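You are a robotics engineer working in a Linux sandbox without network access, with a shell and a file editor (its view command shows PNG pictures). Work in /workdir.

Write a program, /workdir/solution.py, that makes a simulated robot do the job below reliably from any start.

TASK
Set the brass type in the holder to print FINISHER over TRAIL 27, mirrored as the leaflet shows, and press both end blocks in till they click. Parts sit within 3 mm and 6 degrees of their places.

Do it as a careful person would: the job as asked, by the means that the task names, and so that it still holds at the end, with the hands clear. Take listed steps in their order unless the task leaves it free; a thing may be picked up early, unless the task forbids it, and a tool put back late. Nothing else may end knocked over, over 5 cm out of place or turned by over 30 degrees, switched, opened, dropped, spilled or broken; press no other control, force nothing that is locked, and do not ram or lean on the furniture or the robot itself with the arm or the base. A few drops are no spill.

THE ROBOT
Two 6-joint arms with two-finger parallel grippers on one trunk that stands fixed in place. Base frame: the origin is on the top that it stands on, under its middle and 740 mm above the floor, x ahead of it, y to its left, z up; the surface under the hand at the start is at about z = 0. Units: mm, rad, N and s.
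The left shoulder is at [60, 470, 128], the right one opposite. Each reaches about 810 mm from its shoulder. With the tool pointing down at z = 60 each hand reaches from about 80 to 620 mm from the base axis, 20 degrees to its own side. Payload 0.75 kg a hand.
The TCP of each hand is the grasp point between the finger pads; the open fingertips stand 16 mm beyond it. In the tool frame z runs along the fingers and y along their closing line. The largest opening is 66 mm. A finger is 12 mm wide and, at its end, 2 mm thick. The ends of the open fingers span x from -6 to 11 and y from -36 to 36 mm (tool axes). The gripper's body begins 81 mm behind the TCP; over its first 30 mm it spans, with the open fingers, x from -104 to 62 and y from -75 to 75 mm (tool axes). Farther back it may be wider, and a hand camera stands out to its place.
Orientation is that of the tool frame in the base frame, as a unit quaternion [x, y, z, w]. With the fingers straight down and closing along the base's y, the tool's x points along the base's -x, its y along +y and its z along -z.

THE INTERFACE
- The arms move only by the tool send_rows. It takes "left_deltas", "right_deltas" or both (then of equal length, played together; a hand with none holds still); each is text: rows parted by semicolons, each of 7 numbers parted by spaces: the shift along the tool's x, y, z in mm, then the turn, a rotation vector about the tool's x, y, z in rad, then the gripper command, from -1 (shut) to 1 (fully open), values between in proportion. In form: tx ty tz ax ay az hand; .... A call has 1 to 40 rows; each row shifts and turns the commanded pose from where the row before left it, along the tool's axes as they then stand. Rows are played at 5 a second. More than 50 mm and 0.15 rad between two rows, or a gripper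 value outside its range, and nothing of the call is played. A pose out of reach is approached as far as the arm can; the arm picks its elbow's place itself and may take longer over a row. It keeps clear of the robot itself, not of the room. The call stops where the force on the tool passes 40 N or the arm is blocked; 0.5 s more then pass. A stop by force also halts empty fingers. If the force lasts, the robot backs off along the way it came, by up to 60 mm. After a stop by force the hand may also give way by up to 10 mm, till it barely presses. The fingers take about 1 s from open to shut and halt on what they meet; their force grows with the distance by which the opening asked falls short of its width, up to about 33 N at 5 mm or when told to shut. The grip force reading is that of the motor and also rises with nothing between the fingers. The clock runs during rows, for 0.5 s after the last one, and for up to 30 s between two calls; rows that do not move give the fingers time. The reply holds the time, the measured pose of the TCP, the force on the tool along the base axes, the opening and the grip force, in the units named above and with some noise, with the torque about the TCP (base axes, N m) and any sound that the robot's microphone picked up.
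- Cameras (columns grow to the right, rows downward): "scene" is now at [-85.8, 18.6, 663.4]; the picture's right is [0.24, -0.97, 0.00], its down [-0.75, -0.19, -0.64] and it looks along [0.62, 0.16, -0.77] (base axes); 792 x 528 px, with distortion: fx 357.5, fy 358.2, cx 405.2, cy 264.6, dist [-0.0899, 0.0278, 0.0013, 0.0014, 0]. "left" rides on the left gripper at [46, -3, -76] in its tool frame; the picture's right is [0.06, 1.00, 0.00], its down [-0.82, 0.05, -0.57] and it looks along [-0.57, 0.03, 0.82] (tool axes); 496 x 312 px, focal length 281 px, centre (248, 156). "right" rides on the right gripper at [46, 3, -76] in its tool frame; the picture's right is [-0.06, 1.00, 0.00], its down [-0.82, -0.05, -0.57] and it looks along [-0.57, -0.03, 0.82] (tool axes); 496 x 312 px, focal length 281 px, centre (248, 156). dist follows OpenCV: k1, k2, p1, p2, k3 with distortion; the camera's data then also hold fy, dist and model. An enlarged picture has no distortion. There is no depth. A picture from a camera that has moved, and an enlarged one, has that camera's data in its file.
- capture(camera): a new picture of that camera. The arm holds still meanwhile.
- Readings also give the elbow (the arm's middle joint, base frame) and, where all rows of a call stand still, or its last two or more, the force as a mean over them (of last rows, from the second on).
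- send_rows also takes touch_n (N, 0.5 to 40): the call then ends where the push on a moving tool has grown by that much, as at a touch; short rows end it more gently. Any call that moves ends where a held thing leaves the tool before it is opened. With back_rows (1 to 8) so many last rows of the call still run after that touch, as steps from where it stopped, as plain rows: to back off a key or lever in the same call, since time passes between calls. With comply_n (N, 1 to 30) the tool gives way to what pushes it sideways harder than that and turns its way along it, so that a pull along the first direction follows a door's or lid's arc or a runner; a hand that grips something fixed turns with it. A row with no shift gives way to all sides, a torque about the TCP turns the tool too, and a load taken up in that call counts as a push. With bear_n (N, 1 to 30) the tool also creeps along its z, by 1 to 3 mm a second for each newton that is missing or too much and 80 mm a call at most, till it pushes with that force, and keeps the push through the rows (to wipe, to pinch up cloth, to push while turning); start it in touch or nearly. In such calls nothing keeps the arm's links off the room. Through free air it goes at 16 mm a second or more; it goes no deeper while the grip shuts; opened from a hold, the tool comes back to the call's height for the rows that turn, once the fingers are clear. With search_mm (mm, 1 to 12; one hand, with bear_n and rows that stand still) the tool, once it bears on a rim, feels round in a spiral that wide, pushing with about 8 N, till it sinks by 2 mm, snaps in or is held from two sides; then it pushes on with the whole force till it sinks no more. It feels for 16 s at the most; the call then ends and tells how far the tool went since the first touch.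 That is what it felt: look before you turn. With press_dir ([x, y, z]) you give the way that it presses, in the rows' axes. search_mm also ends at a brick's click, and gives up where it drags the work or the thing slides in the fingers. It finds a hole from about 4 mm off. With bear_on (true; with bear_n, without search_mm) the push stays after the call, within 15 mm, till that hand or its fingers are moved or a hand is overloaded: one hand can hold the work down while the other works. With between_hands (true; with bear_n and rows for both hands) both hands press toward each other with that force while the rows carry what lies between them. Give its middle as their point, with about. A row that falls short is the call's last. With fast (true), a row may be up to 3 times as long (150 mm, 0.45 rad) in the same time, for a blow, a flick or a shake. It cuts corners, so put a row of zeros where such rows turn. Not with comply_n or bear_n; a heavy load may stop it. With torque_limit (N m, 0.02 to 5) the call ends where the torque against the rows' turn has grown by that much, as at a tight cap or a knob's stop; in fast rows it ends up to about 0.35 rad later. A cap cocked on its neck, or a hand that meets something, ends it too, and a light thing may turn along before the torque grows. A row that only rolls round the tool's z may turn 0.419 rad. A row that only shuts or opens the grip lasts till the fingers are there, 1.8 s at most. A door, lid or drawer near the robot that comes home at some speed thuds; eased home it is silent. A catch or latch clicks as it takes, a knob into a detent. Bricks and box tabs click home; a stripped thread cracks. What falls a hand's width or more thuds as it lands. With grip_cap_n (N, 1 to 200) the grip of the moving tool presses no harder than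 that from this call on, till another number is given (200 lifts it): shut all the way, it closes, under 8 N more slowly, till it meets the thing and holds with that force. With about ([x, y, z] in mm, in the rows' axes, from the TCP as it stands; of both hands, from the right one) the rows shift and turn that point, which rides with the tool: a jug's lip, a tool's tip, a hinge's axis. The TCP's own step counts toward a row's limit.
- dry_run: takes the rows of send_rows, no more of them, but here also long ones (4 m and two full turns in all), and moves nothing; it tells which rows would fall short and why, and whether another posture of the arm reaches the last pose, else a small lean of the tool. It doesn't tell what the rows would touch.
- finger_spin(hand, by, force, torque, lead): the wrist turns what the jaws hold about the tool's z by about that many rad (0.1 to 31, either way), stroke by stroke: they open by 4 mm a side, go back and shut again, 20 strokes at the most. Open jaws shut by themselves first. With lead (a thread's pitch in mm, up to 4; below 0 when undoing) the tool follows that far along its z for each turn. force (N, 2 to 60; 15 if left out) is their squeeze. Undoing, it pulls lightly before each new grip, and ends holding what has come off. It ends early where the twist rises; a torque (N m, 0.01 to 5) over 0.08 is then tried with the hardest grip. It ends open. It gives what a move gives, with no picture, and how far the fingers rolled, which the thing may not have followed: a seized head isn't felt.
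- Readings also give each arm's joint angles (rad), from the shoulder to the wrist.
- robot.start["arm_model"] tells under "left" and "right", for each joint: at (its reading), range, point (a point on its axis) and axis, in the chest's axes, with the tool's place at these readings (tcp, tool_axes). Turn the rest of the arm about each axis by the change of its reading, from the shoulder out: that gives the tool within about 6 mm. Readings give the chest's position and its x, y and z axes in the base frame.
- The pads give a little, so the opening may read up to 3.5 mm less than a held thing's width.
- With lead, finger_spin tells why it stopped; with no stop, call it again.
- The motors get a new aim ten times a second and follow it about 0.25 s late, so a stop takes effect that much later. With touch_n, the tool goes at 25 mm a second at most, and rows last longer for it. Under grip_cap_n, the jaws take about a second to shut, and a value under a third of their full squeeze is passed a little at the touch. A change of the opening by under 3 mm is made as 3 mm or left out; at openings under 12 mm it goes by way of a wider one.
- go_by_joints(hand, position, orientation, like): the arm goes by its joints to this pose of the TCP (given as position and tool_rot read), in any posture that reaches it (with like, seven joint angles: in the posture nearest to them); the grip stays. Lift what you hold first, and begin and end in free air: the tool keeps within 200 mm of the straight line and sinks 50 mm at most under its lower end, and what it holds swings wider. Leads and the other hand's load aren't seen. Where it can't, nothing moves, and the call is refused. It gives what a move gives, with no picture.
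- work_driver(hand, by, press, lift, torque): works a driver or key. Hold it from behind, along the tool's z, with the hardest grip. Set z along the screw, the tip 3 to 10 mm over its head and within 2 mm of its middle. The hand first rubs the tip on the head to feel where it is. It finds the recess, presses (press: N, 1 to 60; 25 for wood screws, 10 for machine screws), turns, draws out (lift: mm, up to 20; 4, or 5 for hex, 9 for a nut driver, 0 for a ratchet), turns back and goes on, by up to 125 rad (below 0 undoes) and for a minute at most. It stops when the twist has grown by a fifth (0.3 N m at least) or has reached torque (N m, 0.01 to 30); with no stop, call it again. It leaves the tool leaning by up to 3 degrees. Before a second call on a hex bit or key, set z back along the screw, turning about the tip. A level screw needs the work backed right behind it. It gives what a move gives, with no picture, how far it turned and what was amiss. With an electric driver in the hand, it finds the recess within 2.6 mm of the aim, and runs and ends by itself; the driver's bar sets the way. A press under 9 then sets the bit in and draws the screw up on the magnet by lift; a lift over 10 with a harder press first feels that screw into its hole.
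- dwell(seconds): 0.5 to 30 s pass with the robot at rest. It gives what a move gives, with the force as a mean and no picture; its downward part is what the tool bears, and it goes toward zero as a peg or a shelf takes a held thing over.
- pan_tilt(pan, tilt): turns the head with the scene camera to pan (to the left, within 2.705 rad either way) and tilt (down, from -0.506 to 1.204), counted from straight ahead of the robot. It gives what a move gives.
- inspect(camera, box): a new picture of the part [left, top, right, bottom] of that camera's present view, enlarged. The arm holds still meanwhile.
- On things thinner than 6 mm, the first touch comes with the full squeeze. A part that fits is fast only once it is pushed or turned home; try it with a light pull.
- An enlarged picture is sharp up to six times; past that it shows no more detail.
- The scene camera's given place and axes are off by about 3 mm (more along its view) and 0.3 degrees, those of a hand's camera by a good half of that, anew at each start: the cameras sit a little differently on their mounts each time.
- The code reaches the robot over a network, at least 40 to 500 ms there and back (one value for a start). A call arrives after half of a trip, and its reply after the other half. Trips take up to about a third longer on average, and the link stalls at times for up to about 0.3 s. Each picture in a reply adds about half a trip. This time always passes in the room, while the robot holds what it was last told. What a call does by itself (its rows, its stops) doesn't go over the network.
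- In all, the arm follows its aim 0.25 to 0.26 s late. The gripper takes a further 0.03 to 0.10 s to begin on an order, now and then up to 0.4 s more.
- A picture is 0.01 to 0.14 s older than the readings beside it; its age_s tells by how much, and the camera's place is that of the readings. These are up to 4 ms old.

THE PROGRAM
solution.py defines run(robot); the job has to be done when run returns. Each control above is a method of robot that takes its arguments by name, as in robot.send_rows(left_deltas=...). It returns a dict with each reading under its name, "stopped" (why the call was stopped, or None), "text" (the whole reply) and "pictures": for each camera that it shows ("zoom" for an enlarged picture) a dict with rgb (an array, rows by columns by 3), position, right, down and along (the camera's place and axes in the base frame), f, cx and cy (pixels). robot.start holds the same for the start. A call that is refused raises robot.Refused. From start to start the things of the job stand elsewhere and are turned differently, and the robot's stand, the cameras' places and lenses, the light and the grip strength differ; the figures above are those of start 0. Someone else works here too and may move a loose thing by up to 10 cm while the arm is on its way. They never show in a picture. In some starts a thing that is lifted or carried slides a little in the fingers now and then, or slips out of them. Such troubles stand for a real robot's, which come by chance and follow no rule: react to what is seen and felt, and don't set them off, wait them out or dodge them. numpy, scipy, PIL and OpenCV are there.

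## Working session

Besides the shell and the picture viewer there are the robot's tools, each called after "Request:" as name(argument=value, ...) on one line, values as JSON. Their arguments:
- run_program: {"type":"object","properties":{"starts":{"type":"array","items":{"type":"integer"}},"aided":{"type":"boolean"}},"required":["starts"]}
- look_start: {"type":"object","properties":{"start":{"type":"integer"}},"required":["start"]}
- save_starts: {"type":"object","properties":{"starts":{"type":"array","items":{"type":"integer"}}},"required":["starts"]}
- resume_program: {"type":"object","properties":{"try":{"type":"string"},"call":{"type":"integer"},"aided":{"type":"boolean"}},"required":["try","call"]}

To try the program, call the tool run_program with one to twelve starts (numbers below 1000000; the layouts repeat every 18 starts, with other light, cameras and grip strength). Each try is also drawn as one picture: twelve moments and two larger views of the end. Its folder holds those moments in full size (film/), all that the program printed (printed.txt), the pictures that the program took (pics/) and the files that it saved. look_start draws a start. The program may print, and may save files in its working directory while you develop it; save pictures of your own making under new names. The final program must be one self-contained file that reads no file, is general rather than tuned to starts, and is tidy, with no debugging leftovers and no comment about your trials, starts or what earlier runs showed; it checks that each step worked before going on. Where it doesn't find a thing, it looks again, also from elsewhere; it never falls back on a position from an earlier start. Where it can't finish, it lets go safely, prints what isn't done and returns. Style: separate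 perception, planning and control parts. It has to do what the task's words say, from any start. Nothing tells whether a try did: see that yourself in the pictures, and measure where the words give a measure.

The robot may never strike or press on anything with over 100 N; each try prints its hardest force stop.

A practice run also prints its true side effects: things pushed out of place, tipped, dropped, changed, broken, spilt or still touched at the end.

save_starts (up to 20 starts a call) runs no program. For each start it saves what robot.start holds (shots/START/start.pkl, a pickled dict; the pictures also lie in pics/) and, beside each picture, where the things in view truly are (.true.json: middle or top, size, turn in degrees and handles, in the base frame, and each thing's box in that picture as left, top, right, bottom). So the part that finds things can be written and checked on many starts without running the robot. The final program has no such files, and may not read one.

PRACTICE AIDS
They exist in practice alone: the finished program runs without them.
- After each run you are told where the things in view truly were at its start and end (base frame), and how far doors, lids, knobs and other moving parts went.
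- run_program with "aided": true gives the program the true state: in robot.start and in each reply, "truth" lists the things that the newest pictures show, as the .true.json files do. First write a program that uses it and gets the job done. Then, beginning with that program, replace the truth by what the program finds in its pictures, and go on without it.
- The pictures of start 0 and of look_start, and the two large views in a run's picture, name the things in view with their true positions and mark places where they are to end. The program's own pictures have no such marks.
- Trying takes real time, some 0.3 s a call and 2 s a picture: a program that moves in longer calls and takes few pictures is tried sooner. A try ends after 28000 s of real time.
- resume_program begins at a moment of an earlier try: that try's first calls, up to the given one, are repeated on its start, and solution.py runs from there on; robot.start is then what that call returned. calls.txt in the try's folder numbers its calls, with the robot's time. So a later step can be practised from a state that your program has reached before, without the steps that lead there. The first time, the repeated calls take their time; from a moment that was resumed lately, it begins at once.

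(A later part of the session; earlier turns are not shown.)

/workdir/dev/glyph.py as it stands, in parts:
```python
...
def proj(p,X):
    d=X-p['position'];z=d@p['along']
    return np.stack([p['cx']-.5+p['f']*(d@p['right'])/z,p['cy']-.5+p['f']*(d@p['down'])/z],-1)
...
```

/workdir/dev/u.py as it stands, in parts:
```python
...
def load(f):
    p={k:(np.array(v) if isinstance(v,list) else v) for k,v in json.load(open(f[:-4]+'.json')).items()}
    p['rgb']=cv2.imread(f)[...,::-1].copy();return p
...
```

```bash
mkdir -p /workdir/src; cd /workdir/src; cat > 1_base.py <<'E'
"""Sets brass type in a hot-foil holder and locks both lines with their end blocks.

The head camera maps the table. Each hand camera then fixes its hand against that map and
against the piece that it handles, because the arms' own readings are millimetres off.
One arm sets every piece; the other brings over what the first cannot reach.

Parts: geometry, the things of the job, perception, planning, control, the job.
Units are mm and rad; a pose is a 4 x 4 matrix in the base frame.
"""
import itertools
from dataclasses import dataclass, field

import cv2
import numpy as np
from scipy.spatial.transform import Rotation

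# ======================================================================================
# Geometry
# ======================================================================================

DEG = np.pi / 180
UP = np.array([0.0, 0.0, 1.0])


def make_pose(shift=(0, 0, 0), turn=(0, 0, 0)):
    """The pose with this position and rotation vector."""
    pose = np.eye(4)
    pose[:3, :3] = cv2.Rodrigues(np.array(turn, float))[0]
    pose[:3, 3] = shift
    return pose


def level_pose(position, yaw):
    return make_pose(position, (0, 0, yaw))


def inverse(pose):
    return np.linalg.inv(pose)


def apply(pose, points):
    return np.asarray(points, float) @ pose[:3, :3].T + pose[:3, 3]


def raised(pose, height):
    return make_pose((0, 0, height)) @ pose


def yaw_of(pose):
    return np.arctan2(pose[1, 0], pose[0, 0])


def turn_of(matrix):
    return Rotation.from_matrix(matrix[:3, :3]).as_rotvec()


def difference(pose, other):
    """The shift and the turn, in base axes, that lead from other to pose."""
    return np.r_[pose[:3, 3] - other[:3, 3], turn_of(pose[:3, :3] @ other[:3, :3].T)]


def norm(vectors):
    return np.linalg.norm(vectors, axis=-1)


def unit(vectors):
    return vectors / (norm(vectors)[..., None] + 1e-12)


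def box_corners(half_x, half_y, low, high):
    return np.array(list(itertools.product((-half_x, half_x), (-half_y, half_y), (low, high))), float)


def grid(*axes):
    return np.stack(np.meshgrid(*axes, indexing="ij"), -1).reshape(-1, len(axes))


# ======================================================================================
# The things of the job
# ======================================================================================
# Each thing's frame lies under its middle. The holder's x points to the red stops and its
# y to the first line; a piece that is set has the holder's axes.

BLANK, BLOCK = " ", "#"
LINES = ("FINISHER", "TRAIL 27")

TYPE_WIDTH, TYPE_DEPTH, TYPE_SHOULDER, TYPE_HEIGHT = 15.0, 20.0, 21.0, 23.0
TRAY_HALF, TRAY_FLOOR, TRAY_RIM = (81.0, 85.0), 6.0, 12.0
PLATE_HALF, PLATE_TOP = (100.0, 62.0), 8.0
BED_HALF, BED_TOP = (82.0, 47.0), 20.0
RAIL_TOP, RAIL_END = 28.0, 78.3
CHANNEL_Y, CHANNEL_HALF = (27.25, -27.25), (70.25, 10.5)
LABEL_MIDDLE, LABEL_HALF = (-30.4, -55.0), (35.5, 5.4)

# The mirrored faces seen from above, in tenths of a mm; the metal lies left of each loop.
GLYPH_OUTLINES = {
    "A": "-16,84 -61,-84 -35,-84 -24,-41 24,-41 35,-84 61,-84 16,84 / 0,56 17,-14 -17,-14",
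    "E": "61,84 -57,84 -57,56 30,56 30,15 -50,15 -50,-13 30,-13 30,-56 -61,-56 -61,-84 61,-84",
    "F": "-61,84 -61,56 26,56 26,5 -58,5 -58,-23 26,-23 26,-84 61,-84 61,84",
    "H": "-61,84 -61,-84 -31,-84 -31,-12 31,-12 31,-84 61,-84 61,84 31,84 31,17 -31,17 -31,84",
    "I": "-18,84 -18,-84 18,-84 18,84",
    "L": "61,84 26,84 26,-56 -61,-56 -61,-84 61,-84",
    "N": "-61,84 -61,-84 -27,-84 34,41 34,-84 61,-84 61,84 27,84 -34,-41 -34,84",
    "P": "-36,78 -51,65 -59,46 -62,25 -56,2 -41,-16 -19,-25 29,-25 29,-84 61,-84 61,84 -12,84"
         " / 30,56 29,3 -12,3 -27,14 -30,34 -23,50 -9,56",
    "R": "-35,78 -52,59 -56,29 -49,1 -28,-15 -62,-84 -30,-84 0,-20 31,-20 31,-84 60,-84 60,84 -13,84"
         " / 31,56 31,7 -11,7 -24,15 -28,35 -21,51 -10,56",
    "S": "8,84 -17,83 -35,77 -48,66 -58,43 -29,39 -19,56 1,60 19,57 26,46 26,36 19,24 -38,7 -52,-5"
         " -58,-18 -61,-37 -56,-60 -37,-77 -15,-83 12,-83 38,-76 52,-64 61,-45 59,-38 34,-33 24,-53"
         " 0,-58 -19,-55 -30,-46 -32,-31 -22,-18 34,-2 48,11 55,27 54,52 45,69 30,79",
    "T": "-61,84 -61,56 -15,56 -15,-84 15,-84 15,56 61,56 61,84",
    "2": "-33,77 -47,65 -54,52 -54,22 -38,-4 4,-38 20,-56 -58,-56 -58,-84 58,-84 57,-60 50,-45 27,-20"
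         " -12,13 -23,33 -19,50 -5,57 14,54 25,34 56,36 50,59 36,74 15,83 -7,85",
    "5": "-49,84 -49,58 19,58 22,20 -1,28 -23,27 -46,15 -58,-9 -60,-33 -54,-53 -43,-69 -22,-81 10,-85"
         " 36,-78 53,-61 60,-40 30,-37 14,-58 -6,-57 -17,-51 -24,-40 -25,-19 -18,-5 -5,1 9,0 24,-10"
         " 55,-9 49,84",
    "7": "-57,84 -57,58 -17,-12 -6,-47 -1,-84 34,-84 30,-51 23,-25 9,5 -25,56 57,56 57,84",
}
GLYPHS = {name: [np.array([pair.split(",") for pair in loop.split()], float) / 10 for loop in text.split("/")]
          for name, text in GLYPH_OUTLINES.items()}


E
cat > 2_vision.py <<'E'
# ======================================================================================
# Perception: pictures and the fitting of edge models
# ======================================================================================
# An edge model is an array with one row for each sample: its point, the edge's direction,
# the outward direction, a tone (RGB weights whose sum falls outward) and its slack in mm.

POINT, ALONG, OUTWARD, TONE, SLACK = slice(0, 3), slice(3, 6), slice(6, 9), slice(9, 12), 12
BRIGHT, DARK = (0.4, 0.6, 0.0), (-0.2, -0.6, -0.2)
REDDISH, BLUISH, UNBLUE, UNRED = (1.0, -1.0, 0.0), (-0.5, -0.7, 0.6), (0.0, -0.3, -0.9), (-1.0, 0.0, 0.5)


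class View:
    """An undistorted picture with its camera's pose and a mask of what cannot be seen."""

    def __init__(self, picture):
        self.rgb = cv2.GaussianBlur(np.asarray(picture["rgb"], np.float32), (0, 0), 0.7)
        self.focal = float(picture["f"])
        self.centre = np.array([picture["cx"], picture["cy"]]) - 0.5
        axes = np.stack([picture["right"], picture["down"], picture["along"]], 1)
        self.pose = make_pose(picture["position"], turn_of(axes))
        self.size = np.array(self.rgb.shape[1::-1])
        self.hidden = np.zeros(self.rgb.shape[:2], np.uint8)

    @property
    def eye(self):
        return self.pose[:3, 3]

    def depth(self, points):
        return np.maximum((np.asarray(points) - self.eye) @ self.pose[:3, 2], 1.0)

    def project(self, points):
        across = (np.asarray(points) - self.eye) @ self.pose[:3, :2]
        return self.centre + self.focal * across / self.depth(points)[..., None]

    def on_level(self, pixels, height):
        """Where the rays through these pixels meet a level plane."""
        rays = (np.asarray(pixels) - self.centre) / self.focal @ self.pose[:3, :2].T + self.pose[:3, 2]
        return self.eye + rays * (height - self.eye[2]) / np.minimum(rays[..., 2:], -1e-3)

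    def colours(self, pixels):
        """The colours at a two-dimensional array of pixels."""
        return cv2.remap(self.rgb, np.float32(pixels), None, cv2.INTER_LINEAR, borderMode=cv2.BORDER_REPLICATE)

    def shows(self, pixels):
        inside = np.all((pixels > 2) & (pixels < self.size - 3), -1)
        index = np.clip(np.rint(pixels), 0, self.size - 1).astype(int)
        return inside & (self.hidden[index[..., 1], index[..., 0]] == 0)

    def paint(self, mask, points, margin=0, convex=True):
        """Marks the outline of these points in a mask, widened by a margin in pixels."""
        pixels = np.int32(np.clip(np.rint(self.project(points)), -20000, 20000))
        polygon = cv2.convexHull(pixels) if convex else pixels
        cv2.fillPoly(mask, [polygon], 1)
        if margin:
            cv2.polylines(mask, [polygon], True, 1, 2 * int(np.ceil(margin)) + 1)

    def plane_pixels(self, pose, half_x, half_y, per_mm):
        """The pixels that show a patch of a pose's xy plane, as rows along y and columns along x."""
        x, y = (np.arange(-round(half * per_mm), round(half * per_mm) + 1) / per_mm for half in (half_x, half_y))
        x, y = np.meshgrid(x, y)
        return self.project(apply(pose, np.stack([x, y, 0 * x], -1)))


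def edge_rows(start, end, outward, tone, spacing, slack):
    count = max(1, round(norm(end - start) / spacing))
    points = start + np.outer((np.arange(count) + 0.75) / (count + 0.5), end - start)
    return np.hstack([points, np.tile(np.r_[unit(end - start), outward, tone, slack], (count, 1))])


def loop_edges(pose, loop, height, tone, spacing, slack=0.1):
    """The edges of an anticlockwise loop that lies flat at a height in a pose's frame."""
    points = apply(pose, np.c_[loop, np.full(len(loop), height)])
    return np.vstack([edge_rows(a, b, unit(np.cross(b - a, pose[:3, 2])), tone, spacing, slack)
                      for a, b in zip(points, np.roll(points, -1, 0))])


def outline_edges(eye, corners, tone, spacing, slack=0.15, radius=0.0):
    """The outline, seen from eye, of the convex body round these corners, rounded off outward by radius."""
    middle = corners.mean(0)
    rays = corners - eye
    first, second = np.triu_indices(len(corners), 1)
    normals = unit(np.cross(rays[first], rays[second]))
    normals *= -np.sign(normals @ (middle - eye))[:, None]
    outermost = ((normals @ rays.T).max(1) < 1e-6) & (norm(normals) > 0.5)
    return np.vstack([edge_rows(corners[i] + radius * n, corners[j] + radius * n, n, tone, spacing, slack)
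                      for i, j, n in zip(first[outermost], second[outermost], normals[outermost])])


def rectangle(half_x, half_y):
    return np.array([(-half_x, -half_y), (half_x, -half_y), (half_x, half_y), (-half_x, half_y)])


def edge_pixels(view, edges):
    """The pixel of each sample and the outward normal there."""
    pixels = view.project(edges[:, POINT])
    along = view.project(edges[:, POINT] + 0.1 * edges[:, ALONG]) - pixels
    outward = view.project(edges[:, POINT] + 0.1 * edges[:, OUTWARD]) - pixels
    normals = unit(along[:, ::-1] * (1, -1))
    return pixels, normals * np.sign((normals * outward).sum(1))[:, None]


def edge_contrast(view, edges, pixels, normals, gap):
    """How much the tone falls, as a share of the brightness, across pixels (samples by trials)."""
    inner, outer = (view.colours(pixels + side * gap * normals[:, None]) for side in (-1, 1))
    fall = ((inner - outer) * edges[:, None, TONE]).sum(-1)
    return fall / (np.maximum(inner, outer).max(-1) + 15) * view.shows(pixels)


def match_edges(view, edges, reach):
    """Seeks each visible sample's edge within reach (mm). Gives samples, normals, matched pixels, found."""
    pixels, normals = edge_pixels(view, edges)
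    seen = view.shows(pixels)
    edges, pixels, normals = edges[seen], pixels[seen], normals[seen]
    if not len(edges):
        return edges, normals, pixels, np.zeros(0, bool)
    limit = np.clip(reach * view.focal / view.depth(edges[:, POINT]), 2.0, 60.0)
    steps = np.arange(-np.ceil(limit.max()) - 2, np.ceil(limit.max()) + 3)
    line = pixels[:, None] + steps[:, None] * normals[:, None]
    colours = view.colours(line)
    tone = (colours * edges[:, None, TONE]).sum(-1)
    fall = tone[:, :-2] - tone[:, 2:]
    before, here, after = fall[:, :-2], fall[:, 1:-1], fall[:, 2:]
    share = steps[2:-2] / limit[:, None]
    peak = ((here >= before) & (here > after) & (abs(share) <= 1) & view.shows(line[:, 2:-2])
            & (here > 2.0 + 0.03 * colours[:, 2:-2].max(-1)))
    best = np.arange(len(edges)), np.argmax(peak * here * (1 - 0.5 * share ** 2), 1)
    bend = np.minimum(before[best] - 2 * here[best] + after[best], -1e-6)
    offset = steps[2:-2][best[1]] + np.clip(0.5 * (before[best] - after[best]) / bend, -1, 1)
    return edges, normals, pixels + offset[:, None] * normals, peak[best]


@dataclass
class Fit:
    """A fitted pose, its offset from the guess with covariance, and how many samples show and agree."""
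    pose: np.ndarray
    offset: np.ndarray
    covariance: np.ndarray
    seen: int
    support: float


def fit_model(view, model, guess, prior, reaches, frame=None):
    """Moves a model's pose from a guess until its edges meet the picture's.

    model(pose) gives the edges. The prior (six deviations or a covariance) bounds the shift
    and the turn in the axes of frame, which is the guess itself unless given.
    """
    frame = guess if frame is None else frame
    prior = np.diag(np.maximum(prior, 1e-5) ** 2) if np.ndim(prior) == 1 else prior
    stiffness = information = np.linalg.inv(prior)
    offset, agree = np.zeros(6), np.zeros(0, bool)

    def motion():
        return frame @ make_pose(offset[:3], offset[3:]) @ inverse(frame)

    for reach in reaches:
        edges, normals, targets, found = match_edges(view, model(motion() @ guess), reach)
        if found.sum() < 6:
            agree = np.zeros(len(edges), bool)
            break
        anchors = apply(inverse(motion()), edges[:, POINT])
        for tolerance in (0.6 * reach, 0.35 * reach, 0.2 * reach, 0.2 * reach):
            points = apply(motion(), anchors)
            pixels, scale = view.project(points), view.focal / view.depth(points)
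            miss = ((targets - pixels) * normals).sum(1) / scale
            noise = np.hypot(0.3 / scale, edges[:, SLACK])
            slant = ((pixels - view.centre) * normals).sum(1) / view.focal
            pull = np.c_[normals, -slant] @ view.pose[:3, :3].T @ frame[:3, :3]
            jacobian = np.hstack([pull, np.cross(apply(inverse(frame), points) - offset[:3], pull)])
            weight = found / (2.5 * noise) ** 2 / (1 + miss ** 2 / (tolerance ** 2 + 4 * noise ** 2)) ** 2
            information = stiffness + jacobian.T @ (weight[:, None] * jacobian)
            offset = offset + np.linalg.solve(information, jacobian.T @ (weight * miss) - stiffness @ offset)
            agree = found & (abs(miss) < 0.2 + 2 * noise)
    return Fit(motion() @ guess, offset, np.linalg.inv(information), len(agree), agree.sum() / max(len(agree), 1))


def search_model(view, model, poses, reach, step):
    """Slides a model over the picture, up to reach (mm), in each pose.

    Gives (score, pose, shift in pixels) for each pose, the best first.
    """
    results = []
    for pose in poses:
        edges = model(pose)
        pixels, normals = edge_pixels(view, edges)
        scale = view.focal / np.median(view.depth(edges[:, POINT]))
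        line = np.arange(-round(reach / step), round(reach / step) + 1) * step * scale
        shifts = grid(line, line)
        contrast = edge_contrast(view, edges, pixels[:, None] + shifts, normals, max(0.8 * step * scale, 1.5))
        scores = np.clip(contrast / 0.2, -0.5, 1).mean(0)
        results.append((scores.max(), pose, shifts[scores.argmax()]))
    return sorted(results, key=lambda result: -result[0])


def slid(view, pose, shift, height):
    """The pose moved on its level so that its point at this height shifts so many pixels."""
    point = pose[:3, 3] + height * UP
    return make_pose(view.on_level(view.project(point) + shift, point[2]) - point) @ pose


E
cat > ../dev/build.sh <<'E'
cd /workdir; cat src/[0-9]*.py > dev/sol.py
E
sh ../dev/build.sh; cd ../dev; cat > t1.py <<'E'
# calibrate holder and tray outlines on the scene zooms
from sol import *
import pickle,u
from scipy.optimize import least_squares
D=dict(px=100,py=62,pz=8,bx=82,by=47,bz=20,ri=70.25,re=78.3,rz=28,cy=27.25,ch=10.5,lx=-30.4,ly=-55,lw=35.5,lh=5.4,bo=0,co=0)
def holder(eye,T,d):
    r=1.5
    E=[outline_edges(eye,apply(T,box_corners(d['px']-r,d['py']-r,r,d['pz']-r)),DARK,6,.3,r),
       loop_edges(T,rectangle(d['bx'],d['by'])+[0,d['bo']],d['bz'],BRIGHT,6,.3),
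       loop_edges(T,rectangle(d['lw'],d['lh'])+[d['lx'],d['ly']],d['pz'],BRIGHT,3,.1)]
    h=(d['re']-d['ri'])/2
    for s in (1,-1):
        c=np.vstack([box_corners(h,d['ch'],d['rz']-1.3,d['rz']-1.29),box_corners(h-1.3,d['ch'],d['rz']-.01,d['rz'])])+[d['ri']+h,s*d['cy']+d['co'],0]
        E.append(outline_edges(eye,apply(T,c),REDDISH,2,.15))
    return E
if __name__=='__main__':
  ims=[]
  for s in (2,6,8,13,16):
    L=pickle.load(open(f'../runs/008_start{s}/log.pkl','rb'));v=View(L['scene'][0])
    T=level_pose([*L['holder'][:2],0],-np.pi/2)
    f=fit_model(v,lambda T:np.vstack(holder(v.eye,T,D)),T,[10,10,10,.006,.006,.1],(6,3,1.5,1))
    print(s,f.pose[:3,3],np.degrees(f.offset[3:]),f.seen,f.support)
    im=np.ascontiguousarray(L['scene'][0]['rgb'][...,::-1])
    for nm,E in zip(('plate','bed','label','stop0','stop1'),holder(v.eye,f.pose,D)):
        e,n,t,ok=match_edges(v,E,1.2);p=v.project(e[:,POINT]);m=((t-p)*n).sum(1)*v.depth(e[:,POINT])/v.focal
        o=e[:,OUTWARD]@f.pose[:3,:2];k=(np.round(np.arctan2(o[:,1],o[:,0])/np.pi*2)%4).astype(int)
        print('   ',nm,' '.join('%+.2f(%.1f)'%(np.median(m[(k==i)&ok]) if ((k==i)&ok).any() else 9,ok[k==i].mean()) for i in range(4)),end='')
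    print()
E
python3 t1.py
```

```text
2 [379.76 168.51   3.2 ] [ 0.15 -0.04  0.01] 312 0.8525641025641025
    plate -0.07(1.0) -0.10(1.0) +0.06(0.9) +9.00(0.0)    bed -0.39(1.0) +0.46(1.0) -0.13(1.0) +0.11(1.0)    label -0.20(1.0) +0.17(1.0) -0.45(1.0) +0.16(1.0)    stop0 -0.03(1.0) -0.21(1.0) -0.21(1.0) -0.64(1.0)    stop1 -0.02(1.0) +0.23(1.0) -0.14(1.0) -0.99(1.0)
6 [377.42 169.75   6.03] [ 0.19  0.18 -0.06] 313 0.8690095846645367
    plate -0.03(1.0) -0.10(1.0) +0.10(1.0) +1.39(0.4)    bed -0.37(1.0) +0.61(1.0) -0.17(1.0) +0.19(1.0)    label -0.18(1.0) +0.14(1.0) -0.53(1.0) +0.08(1.0)    stop0 -0.12(1.0) -0.37(1.0) -0.19(1.0) -0.69(1.0)    stop1 +0.02(1.0) +0.16(1.0) -0.15(1.0) -1.09(1.0)
8 [279.06 172.01  -1.45] [0.04 0.05 0.04] 315 0.8571428571428571
    plate +0.06(1.0) +0.12(1.0) +0.11(0.8) +1.21(0.7)    bed -0.37(1.0) -0.27(1.0) -0.05(1.0) -0.01(1.0)    label -0.11(1.0) +0.32(1.0) -0.39(1.0) +0.16(1.0)    stop0 -0.17(1.0) -0.16(1.0) -0.32(1.0) -0.45(1.0)    stop1 -0.08(1.0) +0.22(1.0) -0.32(1.0) -0.78(1.0)
13 [380.47 175.17  -2.04] [ 0.15  0.15 -0.25] 314 0.8662420382165605
    plate +0.06(1.0) -0.16(1.0) +0.12(1.0) +1.34(1.0)    bed -0.28(1.0) +0.56(1.0) -0.13(1.0) +0.39(1.0)    label -0.03(1.0) +0.29(1.0) -0.46(1.0) +0.06(1.0)    stop0 -0.25(1.0) -0.34(1.0) -0.23(1.0) -0.58(1.0)    stop1 -0.13(1.0) +0.06(1.0) -0.33(0.9) -1.09(1.0)
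16 [236.24  22.28   6.41] [ 0.54 -0.19  0.05] 315 0.8571428571428571
    plate +0.35(1.0) +0.37(1.0) +0.16(1.0) -0.80(0.0)    bed -0.41(1.0) -0.51(1.0) -0.36(1.0) -0.08(1.0)    label -0.02(1.0) +0.10(1.0) -0.68(1.0) +0.19(1.0)    stop0 -0.15(1.0) -0.18(1.0) -0.15(0.9) -0.57(1.0)    stop1 -0.12(1.0) +0.08(1.0) -0.06(1.0) -0.79(1.0)
```

```bash
cd /workdir/dev; cat > t2.py <<'E'
from sol import *
import pickle,u
from scipy.optimize import least_squares
MOUNT={'left':make_pose((48.9,-2,-75.9),(-0.4894,-0.4622,1.4596)),'right':make_pose((45.9,2.4,-76.3),(-0.4689,-0.4977,1.5749))}
L=pickle.load(open(f'../runs/008_start8/log.pkl','rb'));v=View(L['hand'][0][3])
def tri(side,sg,obs):
    v.pose=MOUNT[side]
    r=least_squares(lambda X:np.concatenate([v.project([X[0],sg*(X[1]+w/2),X[2]])-((np.array(p)+.5)/1.5-.5) for w,p in obs]),[0,0,10]);print(side,sg,r.x,r.fun.round(1))
tri('left',-1,[(66,(232,125)),(20,(335,131))]);tri('left',-1,[(66,(238,164)),(20,(335,170))])
tri('left',1,[(66,(523,142)),(20,(423,136))]);tri('left',1,[(66,(513,180)),(20,(419,174))])
tri('right',-1,[(66,(229,138)),(20,(330,132))]);tri('right',-1,[(66,(239,176)),(20,(334,170))])
tri('right',1,[(66,(524,121)),(20,(419,127))]);tri('right',1,[(66,(516,161)),(20,(418,166))])
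tri('left',-1,[(66,(22,210)),(20,(242,222))]);tri('left',-1,[(66,(22,306)),(20,(242,318))])
E
python3 t2.py
```

```text
left -1 [12.76 -1.85 15.11] [-0.  0.  0. -0.]
left -1 [ 3.01 -1.93 15.34] [-0.   0.2  0.  -0.2]
left 1 [12.77  1.78 15.01] [ 0.  -0.1 -0.   0.1]
left 1 [ 2.83  2.16 15.54] [ 0.  -0.3 -0.   0.3]
right -1 [10.74 -0.96 14.28] [-0. -0.  0.  0.]
right -1 [ 0.97 -0.74 14.78] [-0.  -0.3  0.   0.3]
right 1 [10.98  0.85 13.6 ] [-0. -0.  0.  0.]
right 1 [ 0.93  0.75 14.64] [-0.  -0.1  0.   0.1]
left -1 [ 23.18   4.41 -38.18] [-0.   0.4  0.  -0.4]
left -1 [ 14.86   3.9  -44.06] [-0.   0.9  0.  -0.9]
```

```bash
cd /workdir/dev; cat > t2.py <<'E'
from sol import *
import pickle,u
from scipy.optimize import least_squares
MOUNT={'left':make_pose((40.5,-2.5,-91),(-0.4894,-0.4622,1.4596)),'right':make_pose((40.5,2.5,-91),(-0.4689,-0.4977,1.5749))}
def fingers(T,w,d):
    a,za,t,nx,ny,fx,fy,g=d;E=[]
    for s in (-1,1):
        y=w/2+g
        P=apply(T,np.array([(a+nx*35,y+t+ny*35,-35),(a,y+t,-za),(a,y,-za),(-a,y,za),(-a-fx*45,y+fy*45,-45)])*[1,s,1])
        E+=[edge_rows(P[0],P[1],T[:3,0],DARK,1.5,.1),edge_rows(P[2],P[3],-s*T[:3,1],DARK,1.3,.1),edge_rows(P[3],P[4],-s*T[:3,1],DARK,2,.1)]
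    return np.vstack(E)
if __name__=='__main__':
  d=np.array([5,.25,1,.22,.28,.35,0,0]);V=[];G=[]
  for s in (2,6,8,13,16):
    L=pickle.load(open(f'../runs/008_start{s}/log.pkl','rb'))
    for side in MOUNT:
        G.append((s,side))
        for h in L['hand']:
            if h[0]==side and h[1]=='finger' and h[2][side+'_width']>18:
                v=View(h[3]);v.pose=MOUNT[side];V.append((len(G)-1,v,h[2][side+'_width']))
  x=np.r_[d,np.zeros(3*len(G))]
  for reach in (6,4,2,1,.6):
    M=[]
    for g,v,w in V:
        T=make_pose(x[8+3*g:11+3*g]);E=fingers(T,w,x[:8]);seen=v.shows(v.project(E[:,:3]));e,n,t,ok=match_edges(v,E,reach)
        seg=np.r_[0,np.cumsum(norm(np.diff(E[:,3:9],axis=0))>1e-6)][seen];M.append((seg[ok],t[ok]))
    def res(x):
        R=[]
        for (g,v,w),(seg,t) in zip(V,M):
            E=fingers(make_pose(x[8+3*g:11+3*g]),w,x[:8]);f=np.r_[0,1+np.nonzero(norm(np.diff(E[:,3:9],axis=0))>1e-6)[0]];p,n=edge_pixels(v,E[f]);R.append(((t-p[seg])*n[seg]).sum(1))
        return np.concatenate(R)
    r=least_squares(res,x,loss='cauchy',f_scale=reach,max_nfev=6);x=r.x;print(reach,x[:8].round(3).tolist(),np.median(abs(r.fun)))
  for g,o in zip(G,x[8:].reshape(-1,3)): print(g,o)
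  for side in MOUNT:
    O=[]
    for s in range(18):
        st=pickle.load(open(f'../shots/{s}/start.pkl','rb'));v=View(st['pictures'][side]);v.pose=MOUNT[side]
        f=fit_model(v,lambda T:fingers(T,st[side+'_width'],x[:8]),np.eye(4),[3,3,3,.003,.003,.003],(6,3,1.5,.8));O.append([*f.offset[:3],f.support])
    print(side,np.mean(O,0),np.std(O,0),np.array(O)[:,3])
E
python3 t2.py
```

```text
6 [3.895, 0.936, 0.456, 0.174, 0.558, 0.549, 0.163, -1.084] 1.1068225171790567
4 [4.805, 0.182, 1.918, 0.206, 0.424, 0.362, 0.098, -0.011] 0.18085738905917026
2 [4.91, 0.053, 1.954, 0.205, 0.426, 0.356, 0.098, -0.027] 0.12410712326679274
1 [4.926, 0.046, 1.913, 0.204, 0.428, 0.355, 0.098, -0.023] 0.12037907825132876
0.6 [4.922, 0.038, 1.929, 0.204, 0.428, 0.354, 0.098, -0.023] 0.11949251709484088
(2, 'left') [-0.99 -1.28  0.08]
(2, 'right') [-1.96 -1.53  1.06]
(6, 'left') [-1.87  0.97 -2.4 ]
(6, 'right') [-4.05 -0.37  2.11]
(8, 'left') [-0.82  1.32  0.58]
(8, 'right') [ 0.24  0.67 -0.03]
(13, 'left') [-4.12  1.54 -0.54]
(13, 'right') [-2.29 -0.49 -0.39]
(16, 'left') [-2.8   0.08  2.96]
(16, 'right') [-4.16 -1.    3.29]
left [-2.57  0.41  0.94  0.98] [1.5  1.09 2.08 0.02] [0.99 0.99 0.97 0.97 0.99 0.98 0.97 0.99 0.99 1.   0.99 0.97 1.   0.97 1.   0.98 0.89 0.97]
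right [-2.84 -0.02  1.38  0.99] [1.35 0.93 1.79 0.02] [1.   0.96 0.97 0.99 1.   0.99 1.   0.99 1.   1.   1.   0.97 0.97 1.   0.96 1.   0.97 1.  ]
```

```bash
cd /workdir/dev; cat > t3.py <<'E'
from sol import *
import pickle,u
rows=[]
for s in (2,6,8,13,16):
    L=pickle.load(open(f'../runs/008_start{s}/log.pkl','rb'));r=[]
    for p in L['scene'][1:3]:
        v=View(p);c=v.rgb;tb=np.median(c[(c[...,1]>c[...,0])&(c[...,1]>c[...,2])],0)
        c=c*(np.array([.85,1,.85])/(tb/tb[1]))
        print(s,tb,tb/tb[1])
        r.append(cv2.resize(np.clip((c[...,2]+3)/(c[...,0]+3)*500,0,255).astype(np.uint8),None,fx=.4,fy=.4,interpolation=cv2.INTER_AREA))
    rows.append(np.vstack(r))
cv2.imwrite('/tmp/a.png',cv2.applyColorMap(np.hstack(rows),cv2.COLORMAP_JET))
E
python3 t3.py
```

```text
2 [188.91 205.39 175.  ] [0.92 1.   0.85]
2 [172.43 192.09 160.83] [0.9  1.   0.84]
6 [145.52 166.75 152.47] [0.87 1.   0.91]
6 [136.08 157.69 143.35] [0.86 1.   0.91]
8 [193.   202.55 170.63] [0.95 1.   0.84]
8 [181.15 195.25 165.61] [0.93 1.   0.85]
13 [180.98 201.09 165.56] [0.9  1.   0.82]
13 [160.97 184.36 151.44] [0.87 1.   0.82]
16 [140.36 156.11 137.12] [0.9  1.   0.88]
16 [128.94 143.83 125.15] [0.9  1.   0.87]
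```

View /tmp/a.png

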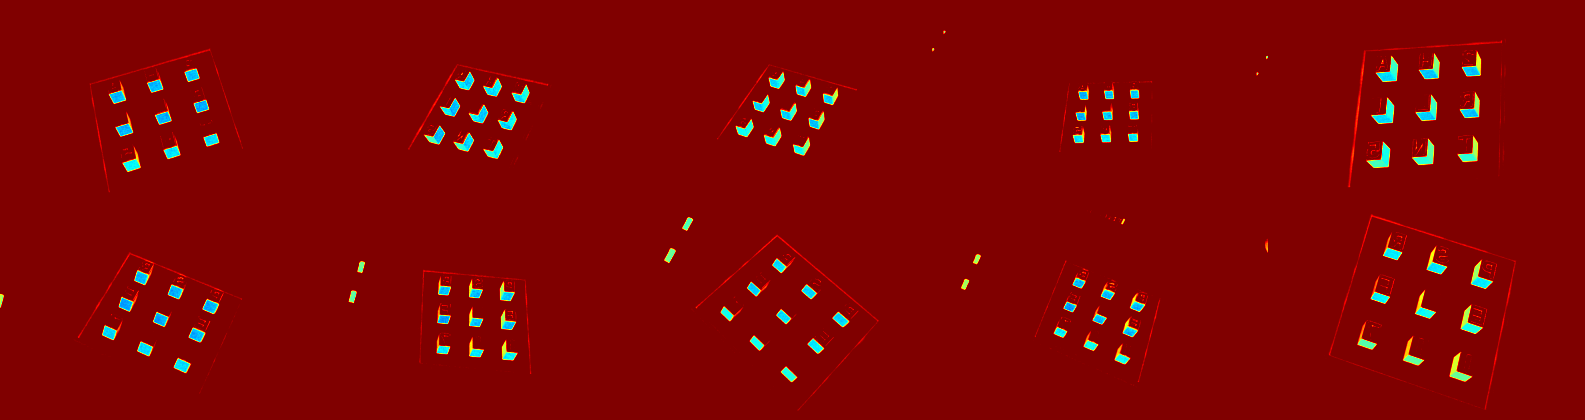

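```bash
cd /workdir/src; python3 - <<'E'
s=open('2_vision.py').read()
s=s.replace('''def rectangle(half_x''','''def moved(edges, pose):
    result = edges.copy()
    result[:, POINT] = apply(pose, edges[:, POINT])
    for part in (ALONG, OUTWARD):
        result[:, part] = edges[:, part] @ pose[:3, :3].T
    return result


def rectangle(half_x''')
open('2_vision.py','w').write(s)
s=open('1_base.py').read()
s=s.replace('''TRAY_HALF,''','''BLOCK_HALF, BLOCK_HEIGHT = (9.5, 10.0), 20.0
TRAY_HALF,''')
s=s.replace("import itertools\n","import functools\nimport itertools\n")
s+='''def holder_solids():
    """The corners of the holder's convex parts: plate, ears and bed with rails."""
    return [box_corners(*PLATE_HALF, 0, PLATE_TOP), box_corners(123, 12, 0, 6),
            np.vstack([box_corners(*BED_HALF, PLATE_TOP, BED_TOP), box_corners(RAIL_END, 43, BED_TOP, RAIL_TOP)])]


@dataclass(eq=False)
class Piece:
    """A piece of type or an end block. Type whose face has not been read has no name."""
    name: str
    pose: np.ndarray

    @property
    def size(self):
        if self.name == BLOCK:
            return np.array([2 * BLOCK_HALF[0], 2 * BLOCK_HALF[1], BLOCK_HEIGHT])
        return np.array([TYPE_WIDTH, TYPE_DEPTH, TYPE_SHOULDER])

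    @property
    def corners(self):
        return apply(self.pose, box_corners(*self.size[:2] / 2, 0, self.size[2]))

    @property
    def middle(self):
        return apply(self.pose, UP * self.size / 2)

    @property
    def upright(self):
        return self.pose[2, 2] > 0.9


@dataclass
class Table:
    """What is known of the table: the holder, the trays, the loose pieces and those in each line."""
    holder: np.ndarray
    trays: list = field(default_factory=list)
    loose: list = field(default_factory=list)
    lines: tuple = field(default_factory=lambda: ([], []))

    @property
    def pieces(self):
        return self.loose + self.lines[0] + self.lines[1]

    def ground(self, point):
        """The height of what a piece at this place stands on."""
        place = abs(apply(inverse(self.holder), point)[:2])
        if np.all(place < BED_HALF):
            return BED_TOP
        if np.all(place < PLATE_HALF):
            return PLATE_TOP
        in_tray = any(np.all(abs(apply(inverse(tray), point)[:2]) < TRAY_HALF) for tray in self.trays)
        return TRAY_FLOOR if in_tray else 0.0


'''
open('1_base.py','w').write(s)
E
cat > 3_models.py <<'E'
# ======================================================================================
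# Perception: how each thing looks
# ======================================================================================

def rounded_outline(eye, pose, half, top, radius, tone, spacing, slack):
    core = box_corners(half[0] - radius, half[1] - radius, radius, top - radius)
    return outline_edges(eye, apply(pose, core), tone, spacing, slack, radius)


def holder_edges(eye, pose):
    plate = rounded_outline(eye, pose, PLATE_HALF, PLATE_TOP, 1.5, DARK, 3, 0.2)
    plate[apply(inverse(pose), plate[:, POINT])[:, 2] < PLATE_TOP / 2, SLACK] = 1.5
    parts = [plate, loop_edges(pose, rectangle(*BED_HALF), BED_TOP, BRIGHT, 3, 0.3),
             loop_edges(pose, rectangle(*LABEL_HALF) + LABEL_MIDDLE, PLATE_TOP, BRIGHT, 2)]
    half = (RAIL_END - CHANNEL_HALF[0]) / 2
    stop = np.vstack([box_corners(half, CHANNEL_HALF[1], RAIL_TOP - 1.4, RAIL_TOP - 1.3),
                      box_corners(half - 1.3, CHANNEL_HALF[1], RAIL_TOP - 0.1, RAIL_TOP)])
    for y in CHANNEL_Y:
        parts.append(outline_edges(eye, apply(pose, stop + (RAIL_END - half, y, 0)), REDDISH, 2, 0.3))
    return np.vstack(parts)


def tray_edges(eye, pose):
    return rounded_outline(eye, pose, TRAY_HALF, TRAY_RIM, 2.0, REDDISH, 6, 0.8)


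@functools.lru_cache(None)
def glyph_edges(name):
    return np.vstack([loop_edges(np.eye(4), loop, TYPE_HEIGHT, BRIGHT, 1.5) for loop in GLYPHS[name]])


@functools.lru_cache(None)
def glyph_picture(name, per_mm):
    """The glyph's face as View.plane_pixels(pose, 7, 9, per_mm) shows it."""
    size = np.array([14 * per_mm + 1, 18 * per_mm + 1])
    fine = np.zeros(8 * size[::-1], np.uint8)
    cv2.fillPoly(fine, [np.int32(np.rint(8 * per_mm * loop + 4 * size - 0.5)) for loop in GLYPHS[name]], 255)
    return cv2.GaussianBlur(cv2.resize(np.float32(fine), size, interpolation=cv2.INTER_AREA), (0, 0), 0.4 * per_mm)


def block_edges(eye, pose):
    half = np.array(BLOCK_HALF)
    corners = np.vstack([np.c_[rectangle(*half - (2.5, 2.5)), np.zeros(4)],
                         box_corners(*half, 4.0, BLOCK_HEIGHT - 1),
                         np.c_[rectangle(*half - 1), np.full(4, BLOCK_HEIGHT)]])
    return outline_edges(eye, apply(pose, corners), BLUISH, 1.0, 0.1)


def piece_edges(eye, name, pose):
    if name == BLOCK:
        return block_edges(eye, pose)
    half = (TYPE_WIDTH / 2, TYPE_DEPTH / 2)
    body = outline_edges(eye, apply(pose, box_corners(*half, 0, TYPE_SHOULDER)), UNBLUE, 1.5, 0.25)
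    if name is None or unit(eye - pose[:3, 3]) @ pose[:3, 2] < 0.4:
        return body
    body = body[apply(inverse(pose), body[:, POINT])[:, 2] < TYPE_SHOULDER - 0.1]
    face = loop_edges(pose, rectangle(half[0] - 0.3, half[1] - 0.3), TYPE_SHOULDER, UNRED, 1.0, 0.15)
    return np.vstack([body, face if name == BLANK else moved(glyph_edges(name), pose)])


def glyph_likeness(view, name, pose):
    """The correlation of the picture with this glyph on a piece in this pose."""
    patch = view.colours(view.plane_pixels(pose @ make_pose(UP * TYPE_HEIGHT), 7, 9, 3))[..., 1]
    return float(cv2.matchTemplate(np.ascontiguousarray(patch), glyph_picture(name, 3), cv2.TM_CCOEFF_NORMED)[0, 0])


def fit_resting(view, name, guess, height_doubt=0.0):
    """Fits a piece that may shift and turn on what it rests on."""
    return fit_model(view, lambda pose: piece_edges(view.eye, name, pose), guess,
                     [5, 5, height_doubt, 0, 0, 0.2], (1.6, 1.2, 0.8), make_pose(Piece(name, guess).middle))


def read_glyph(view, foot, reach, names=tuple(GLYPHS)):
    """Reads the upright type that stands within reach of this point. Gives its likeness and the piece."""
    trials = []
    for yaw in np.arange(0, 360, 10) * DEG:
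        pose = level_pose(foot, yaw)
        patch = view.colours(view.plane_pixels(raised(pose, TYPE_HEIGHT), 7 + reach, 9 + reach, 2))[..., 1].copy()
        for name in names:
            _, score, _, at = cv2.minMaxLoc(cv2.matchTemplate(patch, glyph_picture(name, 2), cv2.TM_CCOEFF_NORMED))
            trials.append((score, name, pose @ make_pose((at[0] / 2 - reach, at[1] / 2 - reach, 0))))
    trials.sort(key=lambda trial: -trial[0])
    pieces = [Piece(name, fit_resting(view, name, pose).pose) for _, name, pose in trials[:8]]
    return max(((glyph_likeness(view, piece.name, piece.pose), piece) for piece in pieces), key=lambda pair: pair[0])


def finger_outline(side, opening):
    """A finger's outline as its hand's camera sees it, in the frame of the fingertips."""
    return np.array([(15.9, 24.7, -53.0), (4.92, 1.93, 0), (4.92, 0, 0), (-4.92, 0, 0), (-31.5, 7.35, -75.0)]) \\
        * (1, side, 1) + (0, side * opening / 2, 0)


def finger_edges(pose, opening):
    parts = []
    for side in (-1, 1):
        points = apply(pose, finger_outline(side, opening))
        inward = -side * pose[:3, 1]
        parts += [edge_rows(points[1], points[1] + 0.65 * (points[0] - points[1]), pose[:3, 0], DARK, 1.5, 0.1),
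                  edge_rows(points[2], points[3], inward, DARK, 1.3, 0.1),
                  edge_rows(points[3], points[4], inward, DARK, 2.0, 0.1)]
    return np.vstack(parts)


def hide_fingers(view, tips, opening):
    for side in (-1, 1):
        root = np.array([(-5, 45, -75.0), (22, 45, -66.0), (23.5, 5, -62.0)]) * (1, side, 1) + (0, side * opening / 2, 0)
        outline = finger_outline(side, opening)
        view.paint(view.hidden, apply(tips, outline), 0.008 * view.focal)
        view.paint(view.hidden, apply(tips, np.vstack([root, outline[-1]])), 0.008 * view.focal)


E
sed -i 's/\]) \\\\$/]) \\/' 3_models.py
cat > 4_survey.py <<'E'
# ======================================================================================
# Perception: the table through the head camera
# ======================================================================================

TABLE_TINT = np.array([0.89, 1.0, 0.86])


def blobs(view, mask, height, least, most):
    """The middles, on a level plane, of a mask's patches whose area (square mm) lies in a range."""
    _, _, stats, middles = cv2.connectedComponentsWithStats(np.uint8(mask))
    points = view.on_level(middles[1:], height)
    areas = stats[1:, cv2.CC_STAT_AREA] * (view.depth(points) / view.focal) ** 2
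    return points[(areas > least) & (areas < most)]


def is_brass(rgb):
    red, green, blue = np.moveaxis(rgb + 3, -1, 0)
    return (blue < 0.36 * red) & (green > 0.42 * red) & (green > 1.5 * blue)


def is_red(rgb):
    red, green, blue = np.moveaxis(rgb + 3, -1, 0)
    return (red > 1.7 * green) & (green < 1.4 * blue)


def is_blue(rgb):
    red, green, blue = np.moveaxis(rgb + 3, -1, 0)
    return (blue > 1.45 * red) & (blue > 1.15 * green)


def is_warm(rgb):
    red, green, blue = np.moveaxis(rgb + 3, -1, 0)
    return (red > 1.06 * green) & (green > 1.25 * blue)


def is_table(rgb):
    red, green, blue = np.moveaxis(rgb + 3, -1, 0)
    return (green > 1.03 * red) & (green > 1.06 * blue)


E
sh ../dev/build.sh; cd ../dev; cat > t4.py <<'E'
from sol import *
import pickle,u,time
MOUNT={'left':make_pose((43.2,-2.5,-92.1),(-0.4894,-0.4622,1.4596)),'right':make_pose((43.2,2.5,-92.1),(-0.4689,-0.4977,1.5749))}
def draw(v,E,img=None):
    im=np.ascontiguousarray(np.clip(v.rgb,0,255).astype(np.uint8)[...,::-1]) if img is None else img
    cv2.drawContours(im,cv2.findContours(v.hidden,cv2.RETR_LIST,1)[0],-1,(255,0,0))
    p=v.project(E[:,:3])
    for q in p[v.shows(p)]: im[int(round(q[1])),int(round(q[0]))]=(255,0,255)
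    return im
if __name__=='__main__':
  out={};ims=[]
  for s in (2,6,8,13,16):
    L=pickle.load(open(f'../runs/008_start{s}/log.pkl','rb'));v=View(L['scene'][0])
    f=fit_model(v,lambda T:holder_edges(v.eye,T),level_pose([*L['holder'][:2],0],-np.pi/2),[10,10,10,.006,.006,.1],(6,3,1.5,1))
    H=level_pose([*f.pose[:2,3],0],yaw_of(f.pose));fix=H@inverse(f.pose);tb=Table(H);t0=time.time()
    for p in L['scene'][1:3]:
        v=View(p);v.pose=fix@v.pose
        n,l,st,c=cv2.connectedComponentsWithStats(np.uint8(is_warm(v.rgb)));k=1+np.argmax(st[1:,4])
        (x,y),wh,a=cv2.minAreaRect(np.float32(v.on_level(np.argwhere(l==k)[:,::-1],6)[:,:2]))
        F=max((fit_model(v,lambda T:tray_edges(v.eye,T),level_pose((x,y,0),(a+k)*DEG),[10,10,0,0,0,.1],(6,3,2)) for k in (0,90)),key=lambda f:f.support);tb.trays.append(F.pose)
        r=[]
        for b in blobs(v,cv2.erode(np.uint8(is_brass(v.rgb)),None),16,25,600):
            b=b+7*unit((b-v.eye)*[1,1,0]);b[2]=tb.ground(b);lk,pc=read_glyph(v,b,8);r.append('%s%.2f'%(pc.name,lk))
            if lk>.8: tb.loose.append(pc)
        print(s,np.round(wh),'%.2f'%F.support,*r,'%.1fs'%(time.time()-t0))
    mount={}
    for side in MOUNT:
        v=View(L['start']['pictures'][side]);v.pose=MOUNT[side]
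        mount[side]=inverse(fit_model(v,lambda T:finger_edges(T,65.9),np.eye(4),[3,3,3,.003,.003,.003],(6,3,1.5,.8)).pose)@MOUNT[side]
    R=[]
    for i,(side,tag,r,p) in enumerate(L['hand']):
        if tag not in('tray','holder'): continue
        v=View(p);C0=v.pose.copy();tips=v.pose@inverse(mount[side]);hide_fingers(v,tips,r[side+'_width'])
        E=np.vstack([holder_edges(v.eye,H)]+[tray_edges(v.eye,t) for t in tb.trays]);E=E[norm(E[:,:2]-tips[:2,3])<260]
        px=v.project(E[:,:3]);E=E[np.all((px>-40)&(px<v.size+40),1)]
        G=[moved(glyph_edges(q.name),q.pose) for q in tb.loose if norm(q.pose[:2,3]-tips[:2,3])<100];A=np.vstack([E]+G)
        fr=make_pose(tips[:3,3])
        res=search_model(v,lambda T:moved(E,T),[fr@level_pose((0,0,z),y*DEG)@inverse(fr) for z in (-8,0,8) for y in (-5,-2.5,0,2.5,5)],24,2)
        best=None
        for sc,T,sh in res[:4]:
            a=v.on_level(v.centre,10);T=make_pose(v.on_level(v.centre+sh,10)-a)@T
            T=fit_model(v,lambda T:moved(E,T),T,[8,8,8,.05,.05,.05],(6,3),fr).pose
            f=fit_model(v,lambda T:moved(A,T),T,[8,8,8,.05,.05,.05],(2,1.5,1,.8),fr)
            if best is None or f.support>best.support:best=f
        f=best;v.pose=inverse(f.pose)@C0;e=difference(v.pose@inverse(mount[side]),tips);sd=np.sqrt(np.diag(f.covariance))
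        R.append((i,side,tag,r,C0,v.pose.copy(),f.support,f.covariance))
        if i in (0,25,40,53): ims.append(draw(v,A))
    print(' '.join('%.2f'%x[6] for x in R))
    out[s]=dict(R=R,mount=mount,table=tb,fix=fix)
  pickle.dump(out,open('loc.pkl','wb'))
  cv2.imwrite('/tmp/a.png',np.vstack([np.hstack(ims[i:i+4]) for i in range(0,12,4)]))
E
time python3 t4.py
```

```text
2 [175. 161.] 1.00 20.98 H0.98 A0.97 R0.97 L0.97 I0.96 T0.98 N0.98 50.97 3.0s
2 [161. 176.] 0.79 R0.99 S0.98 F0.97 P0.99 L0.81 70.98 E0.98 I0.98 I0.98 5.7s
0.82 0.84 0.78 0.78 0.77 0.76 0.79 0.72 0.83 0.83 0.56 0.72 0.84 0.86 0.25 0.76 0.90 0.87 0.90 0.91 0.53 0.89 0.87 0.88 0.86 0.88 0.47 0.83 0.83 0.86 0.82 0.65 0.81 0.85 0.83 0.81 0.86 0.94 0.88 0.78 0.86 0.86 0.93 0.79 0.84 0.87 0.90 0.91 1.00 0.76 0.95 0.93
6 [164. 173.] 0.75 A0.95 H0.96 20.95 I0.95 L0.97 R0.97 50.95 N0.97 T0.96 3.1s
6 [174. 161.] 0.74 S0.98 P0.98 R0.99 L0.81 E0.97 F0.98 I0.98 I0.97 70.99 6.3s
0.87 0.80 0.87 0.82 0.84 0.87 0.90 0.91 0.87 0.88 0.90 0.48 0.89 0.83 0.80 0.54 0.93 0.93 0.54 0.52 0.48 0.51 0.94 0.97 0.90 0.91 0.87 0.93 0.72 0.95 0.92 0.69 0.82 0.82 0.79 0.81 0.88 0.86 0.90 0.75 0.87 0.85 0.92 0.80 0.90 0.90 0.82 0.70 0.93 0.87 0.58 0.90
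8 [175. 164.] 0.74 A0.95 H0.95 20.95 I0.95 L0.97 R0.96 50.94 N0.95 T0.95 3.2s
8 [161. 174.] 0.84 R0.98 F0.98 S0.98 70.99 L0.79 P0.98 I0.99 E0.98 I0.98 6.5s
0.92 0.64 0.88 0.93 0.38 0.86 0.82 0.59 0.67 0.71 0.95 0.80 0.72 0.90 0.51 0.59 0.92 0.90 0.98 0.95 0.98 0.89 0.96 0.99 0.89 0.88 0.98 0.95 0.95 0.97 0.97 0.94 0.93 0.80 0.90 0.86 0.83 0.86 0.96 0.94 0.85 0.82 0.91 0.84 0.84 0.75 0.95 0.88 0.96 0.72 0.84 0.82
13 [176. 161.] 0.74 A0.97 20.97 H0.97 I0.95 L0.96 R0.96 50.96 T0.97 N0.97 2.6s
13 [161. 175.] 0.82 R0.98 S0.97 P0.98 F0.98 L0.81 E0.97 70.98 I0.98 I0.98 5.9s
0.86 0.86 0.88 0.95 0.88 0.89 0.91 0.70 0.92 0.82 0.88 0.81 0.83 0.94 0.85 0.96 0.77 0.56 0.97 0.52 0.55 0.96 0.97 0.95 0.91 0.98 0.96 0.53 0.57 0.57 0.99 0.95 0.86 0.90 0.97 0.95 0.75 0.70 0.90 0.87 0.90 0.90 0.84 0.90 0.88 0.91 0.90 0.74 0.91 0.89 0.90 0.53
16 [173. 162.] 0.74 20.95 H0.96 A0.94 R0.96 L0.96 I0.95 T0.97 N0.97 50.96 3.2s
16 [161. 173.] 0.73 R0.98 S0.98 P0.98 L0.78 F0.99 E0.98 70.99 I0.98 I0.98 6.5s
0.99 0.94 0.93 0.94 0.92 0.93 0.90 0.70 0.96 0.93 0.96 0.94 0.93 0.56 0.61 0.68 0.96 0.94 0.91 0.90 0.85 0.89 0.87 0.85 0.82 0.90 0.85 0.89 0.89 0.93 0.88 0.98 0.80 0.86 0.90 0.78 0.97 0.76 0.87 0.83 0.85 0.84 0.79 0.86 0.68 0.79 0.98 0.76 0.93 0.91 0.90 0.66
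real	3m45.352s
user	3m50.791s
sys	0m9.244s
```

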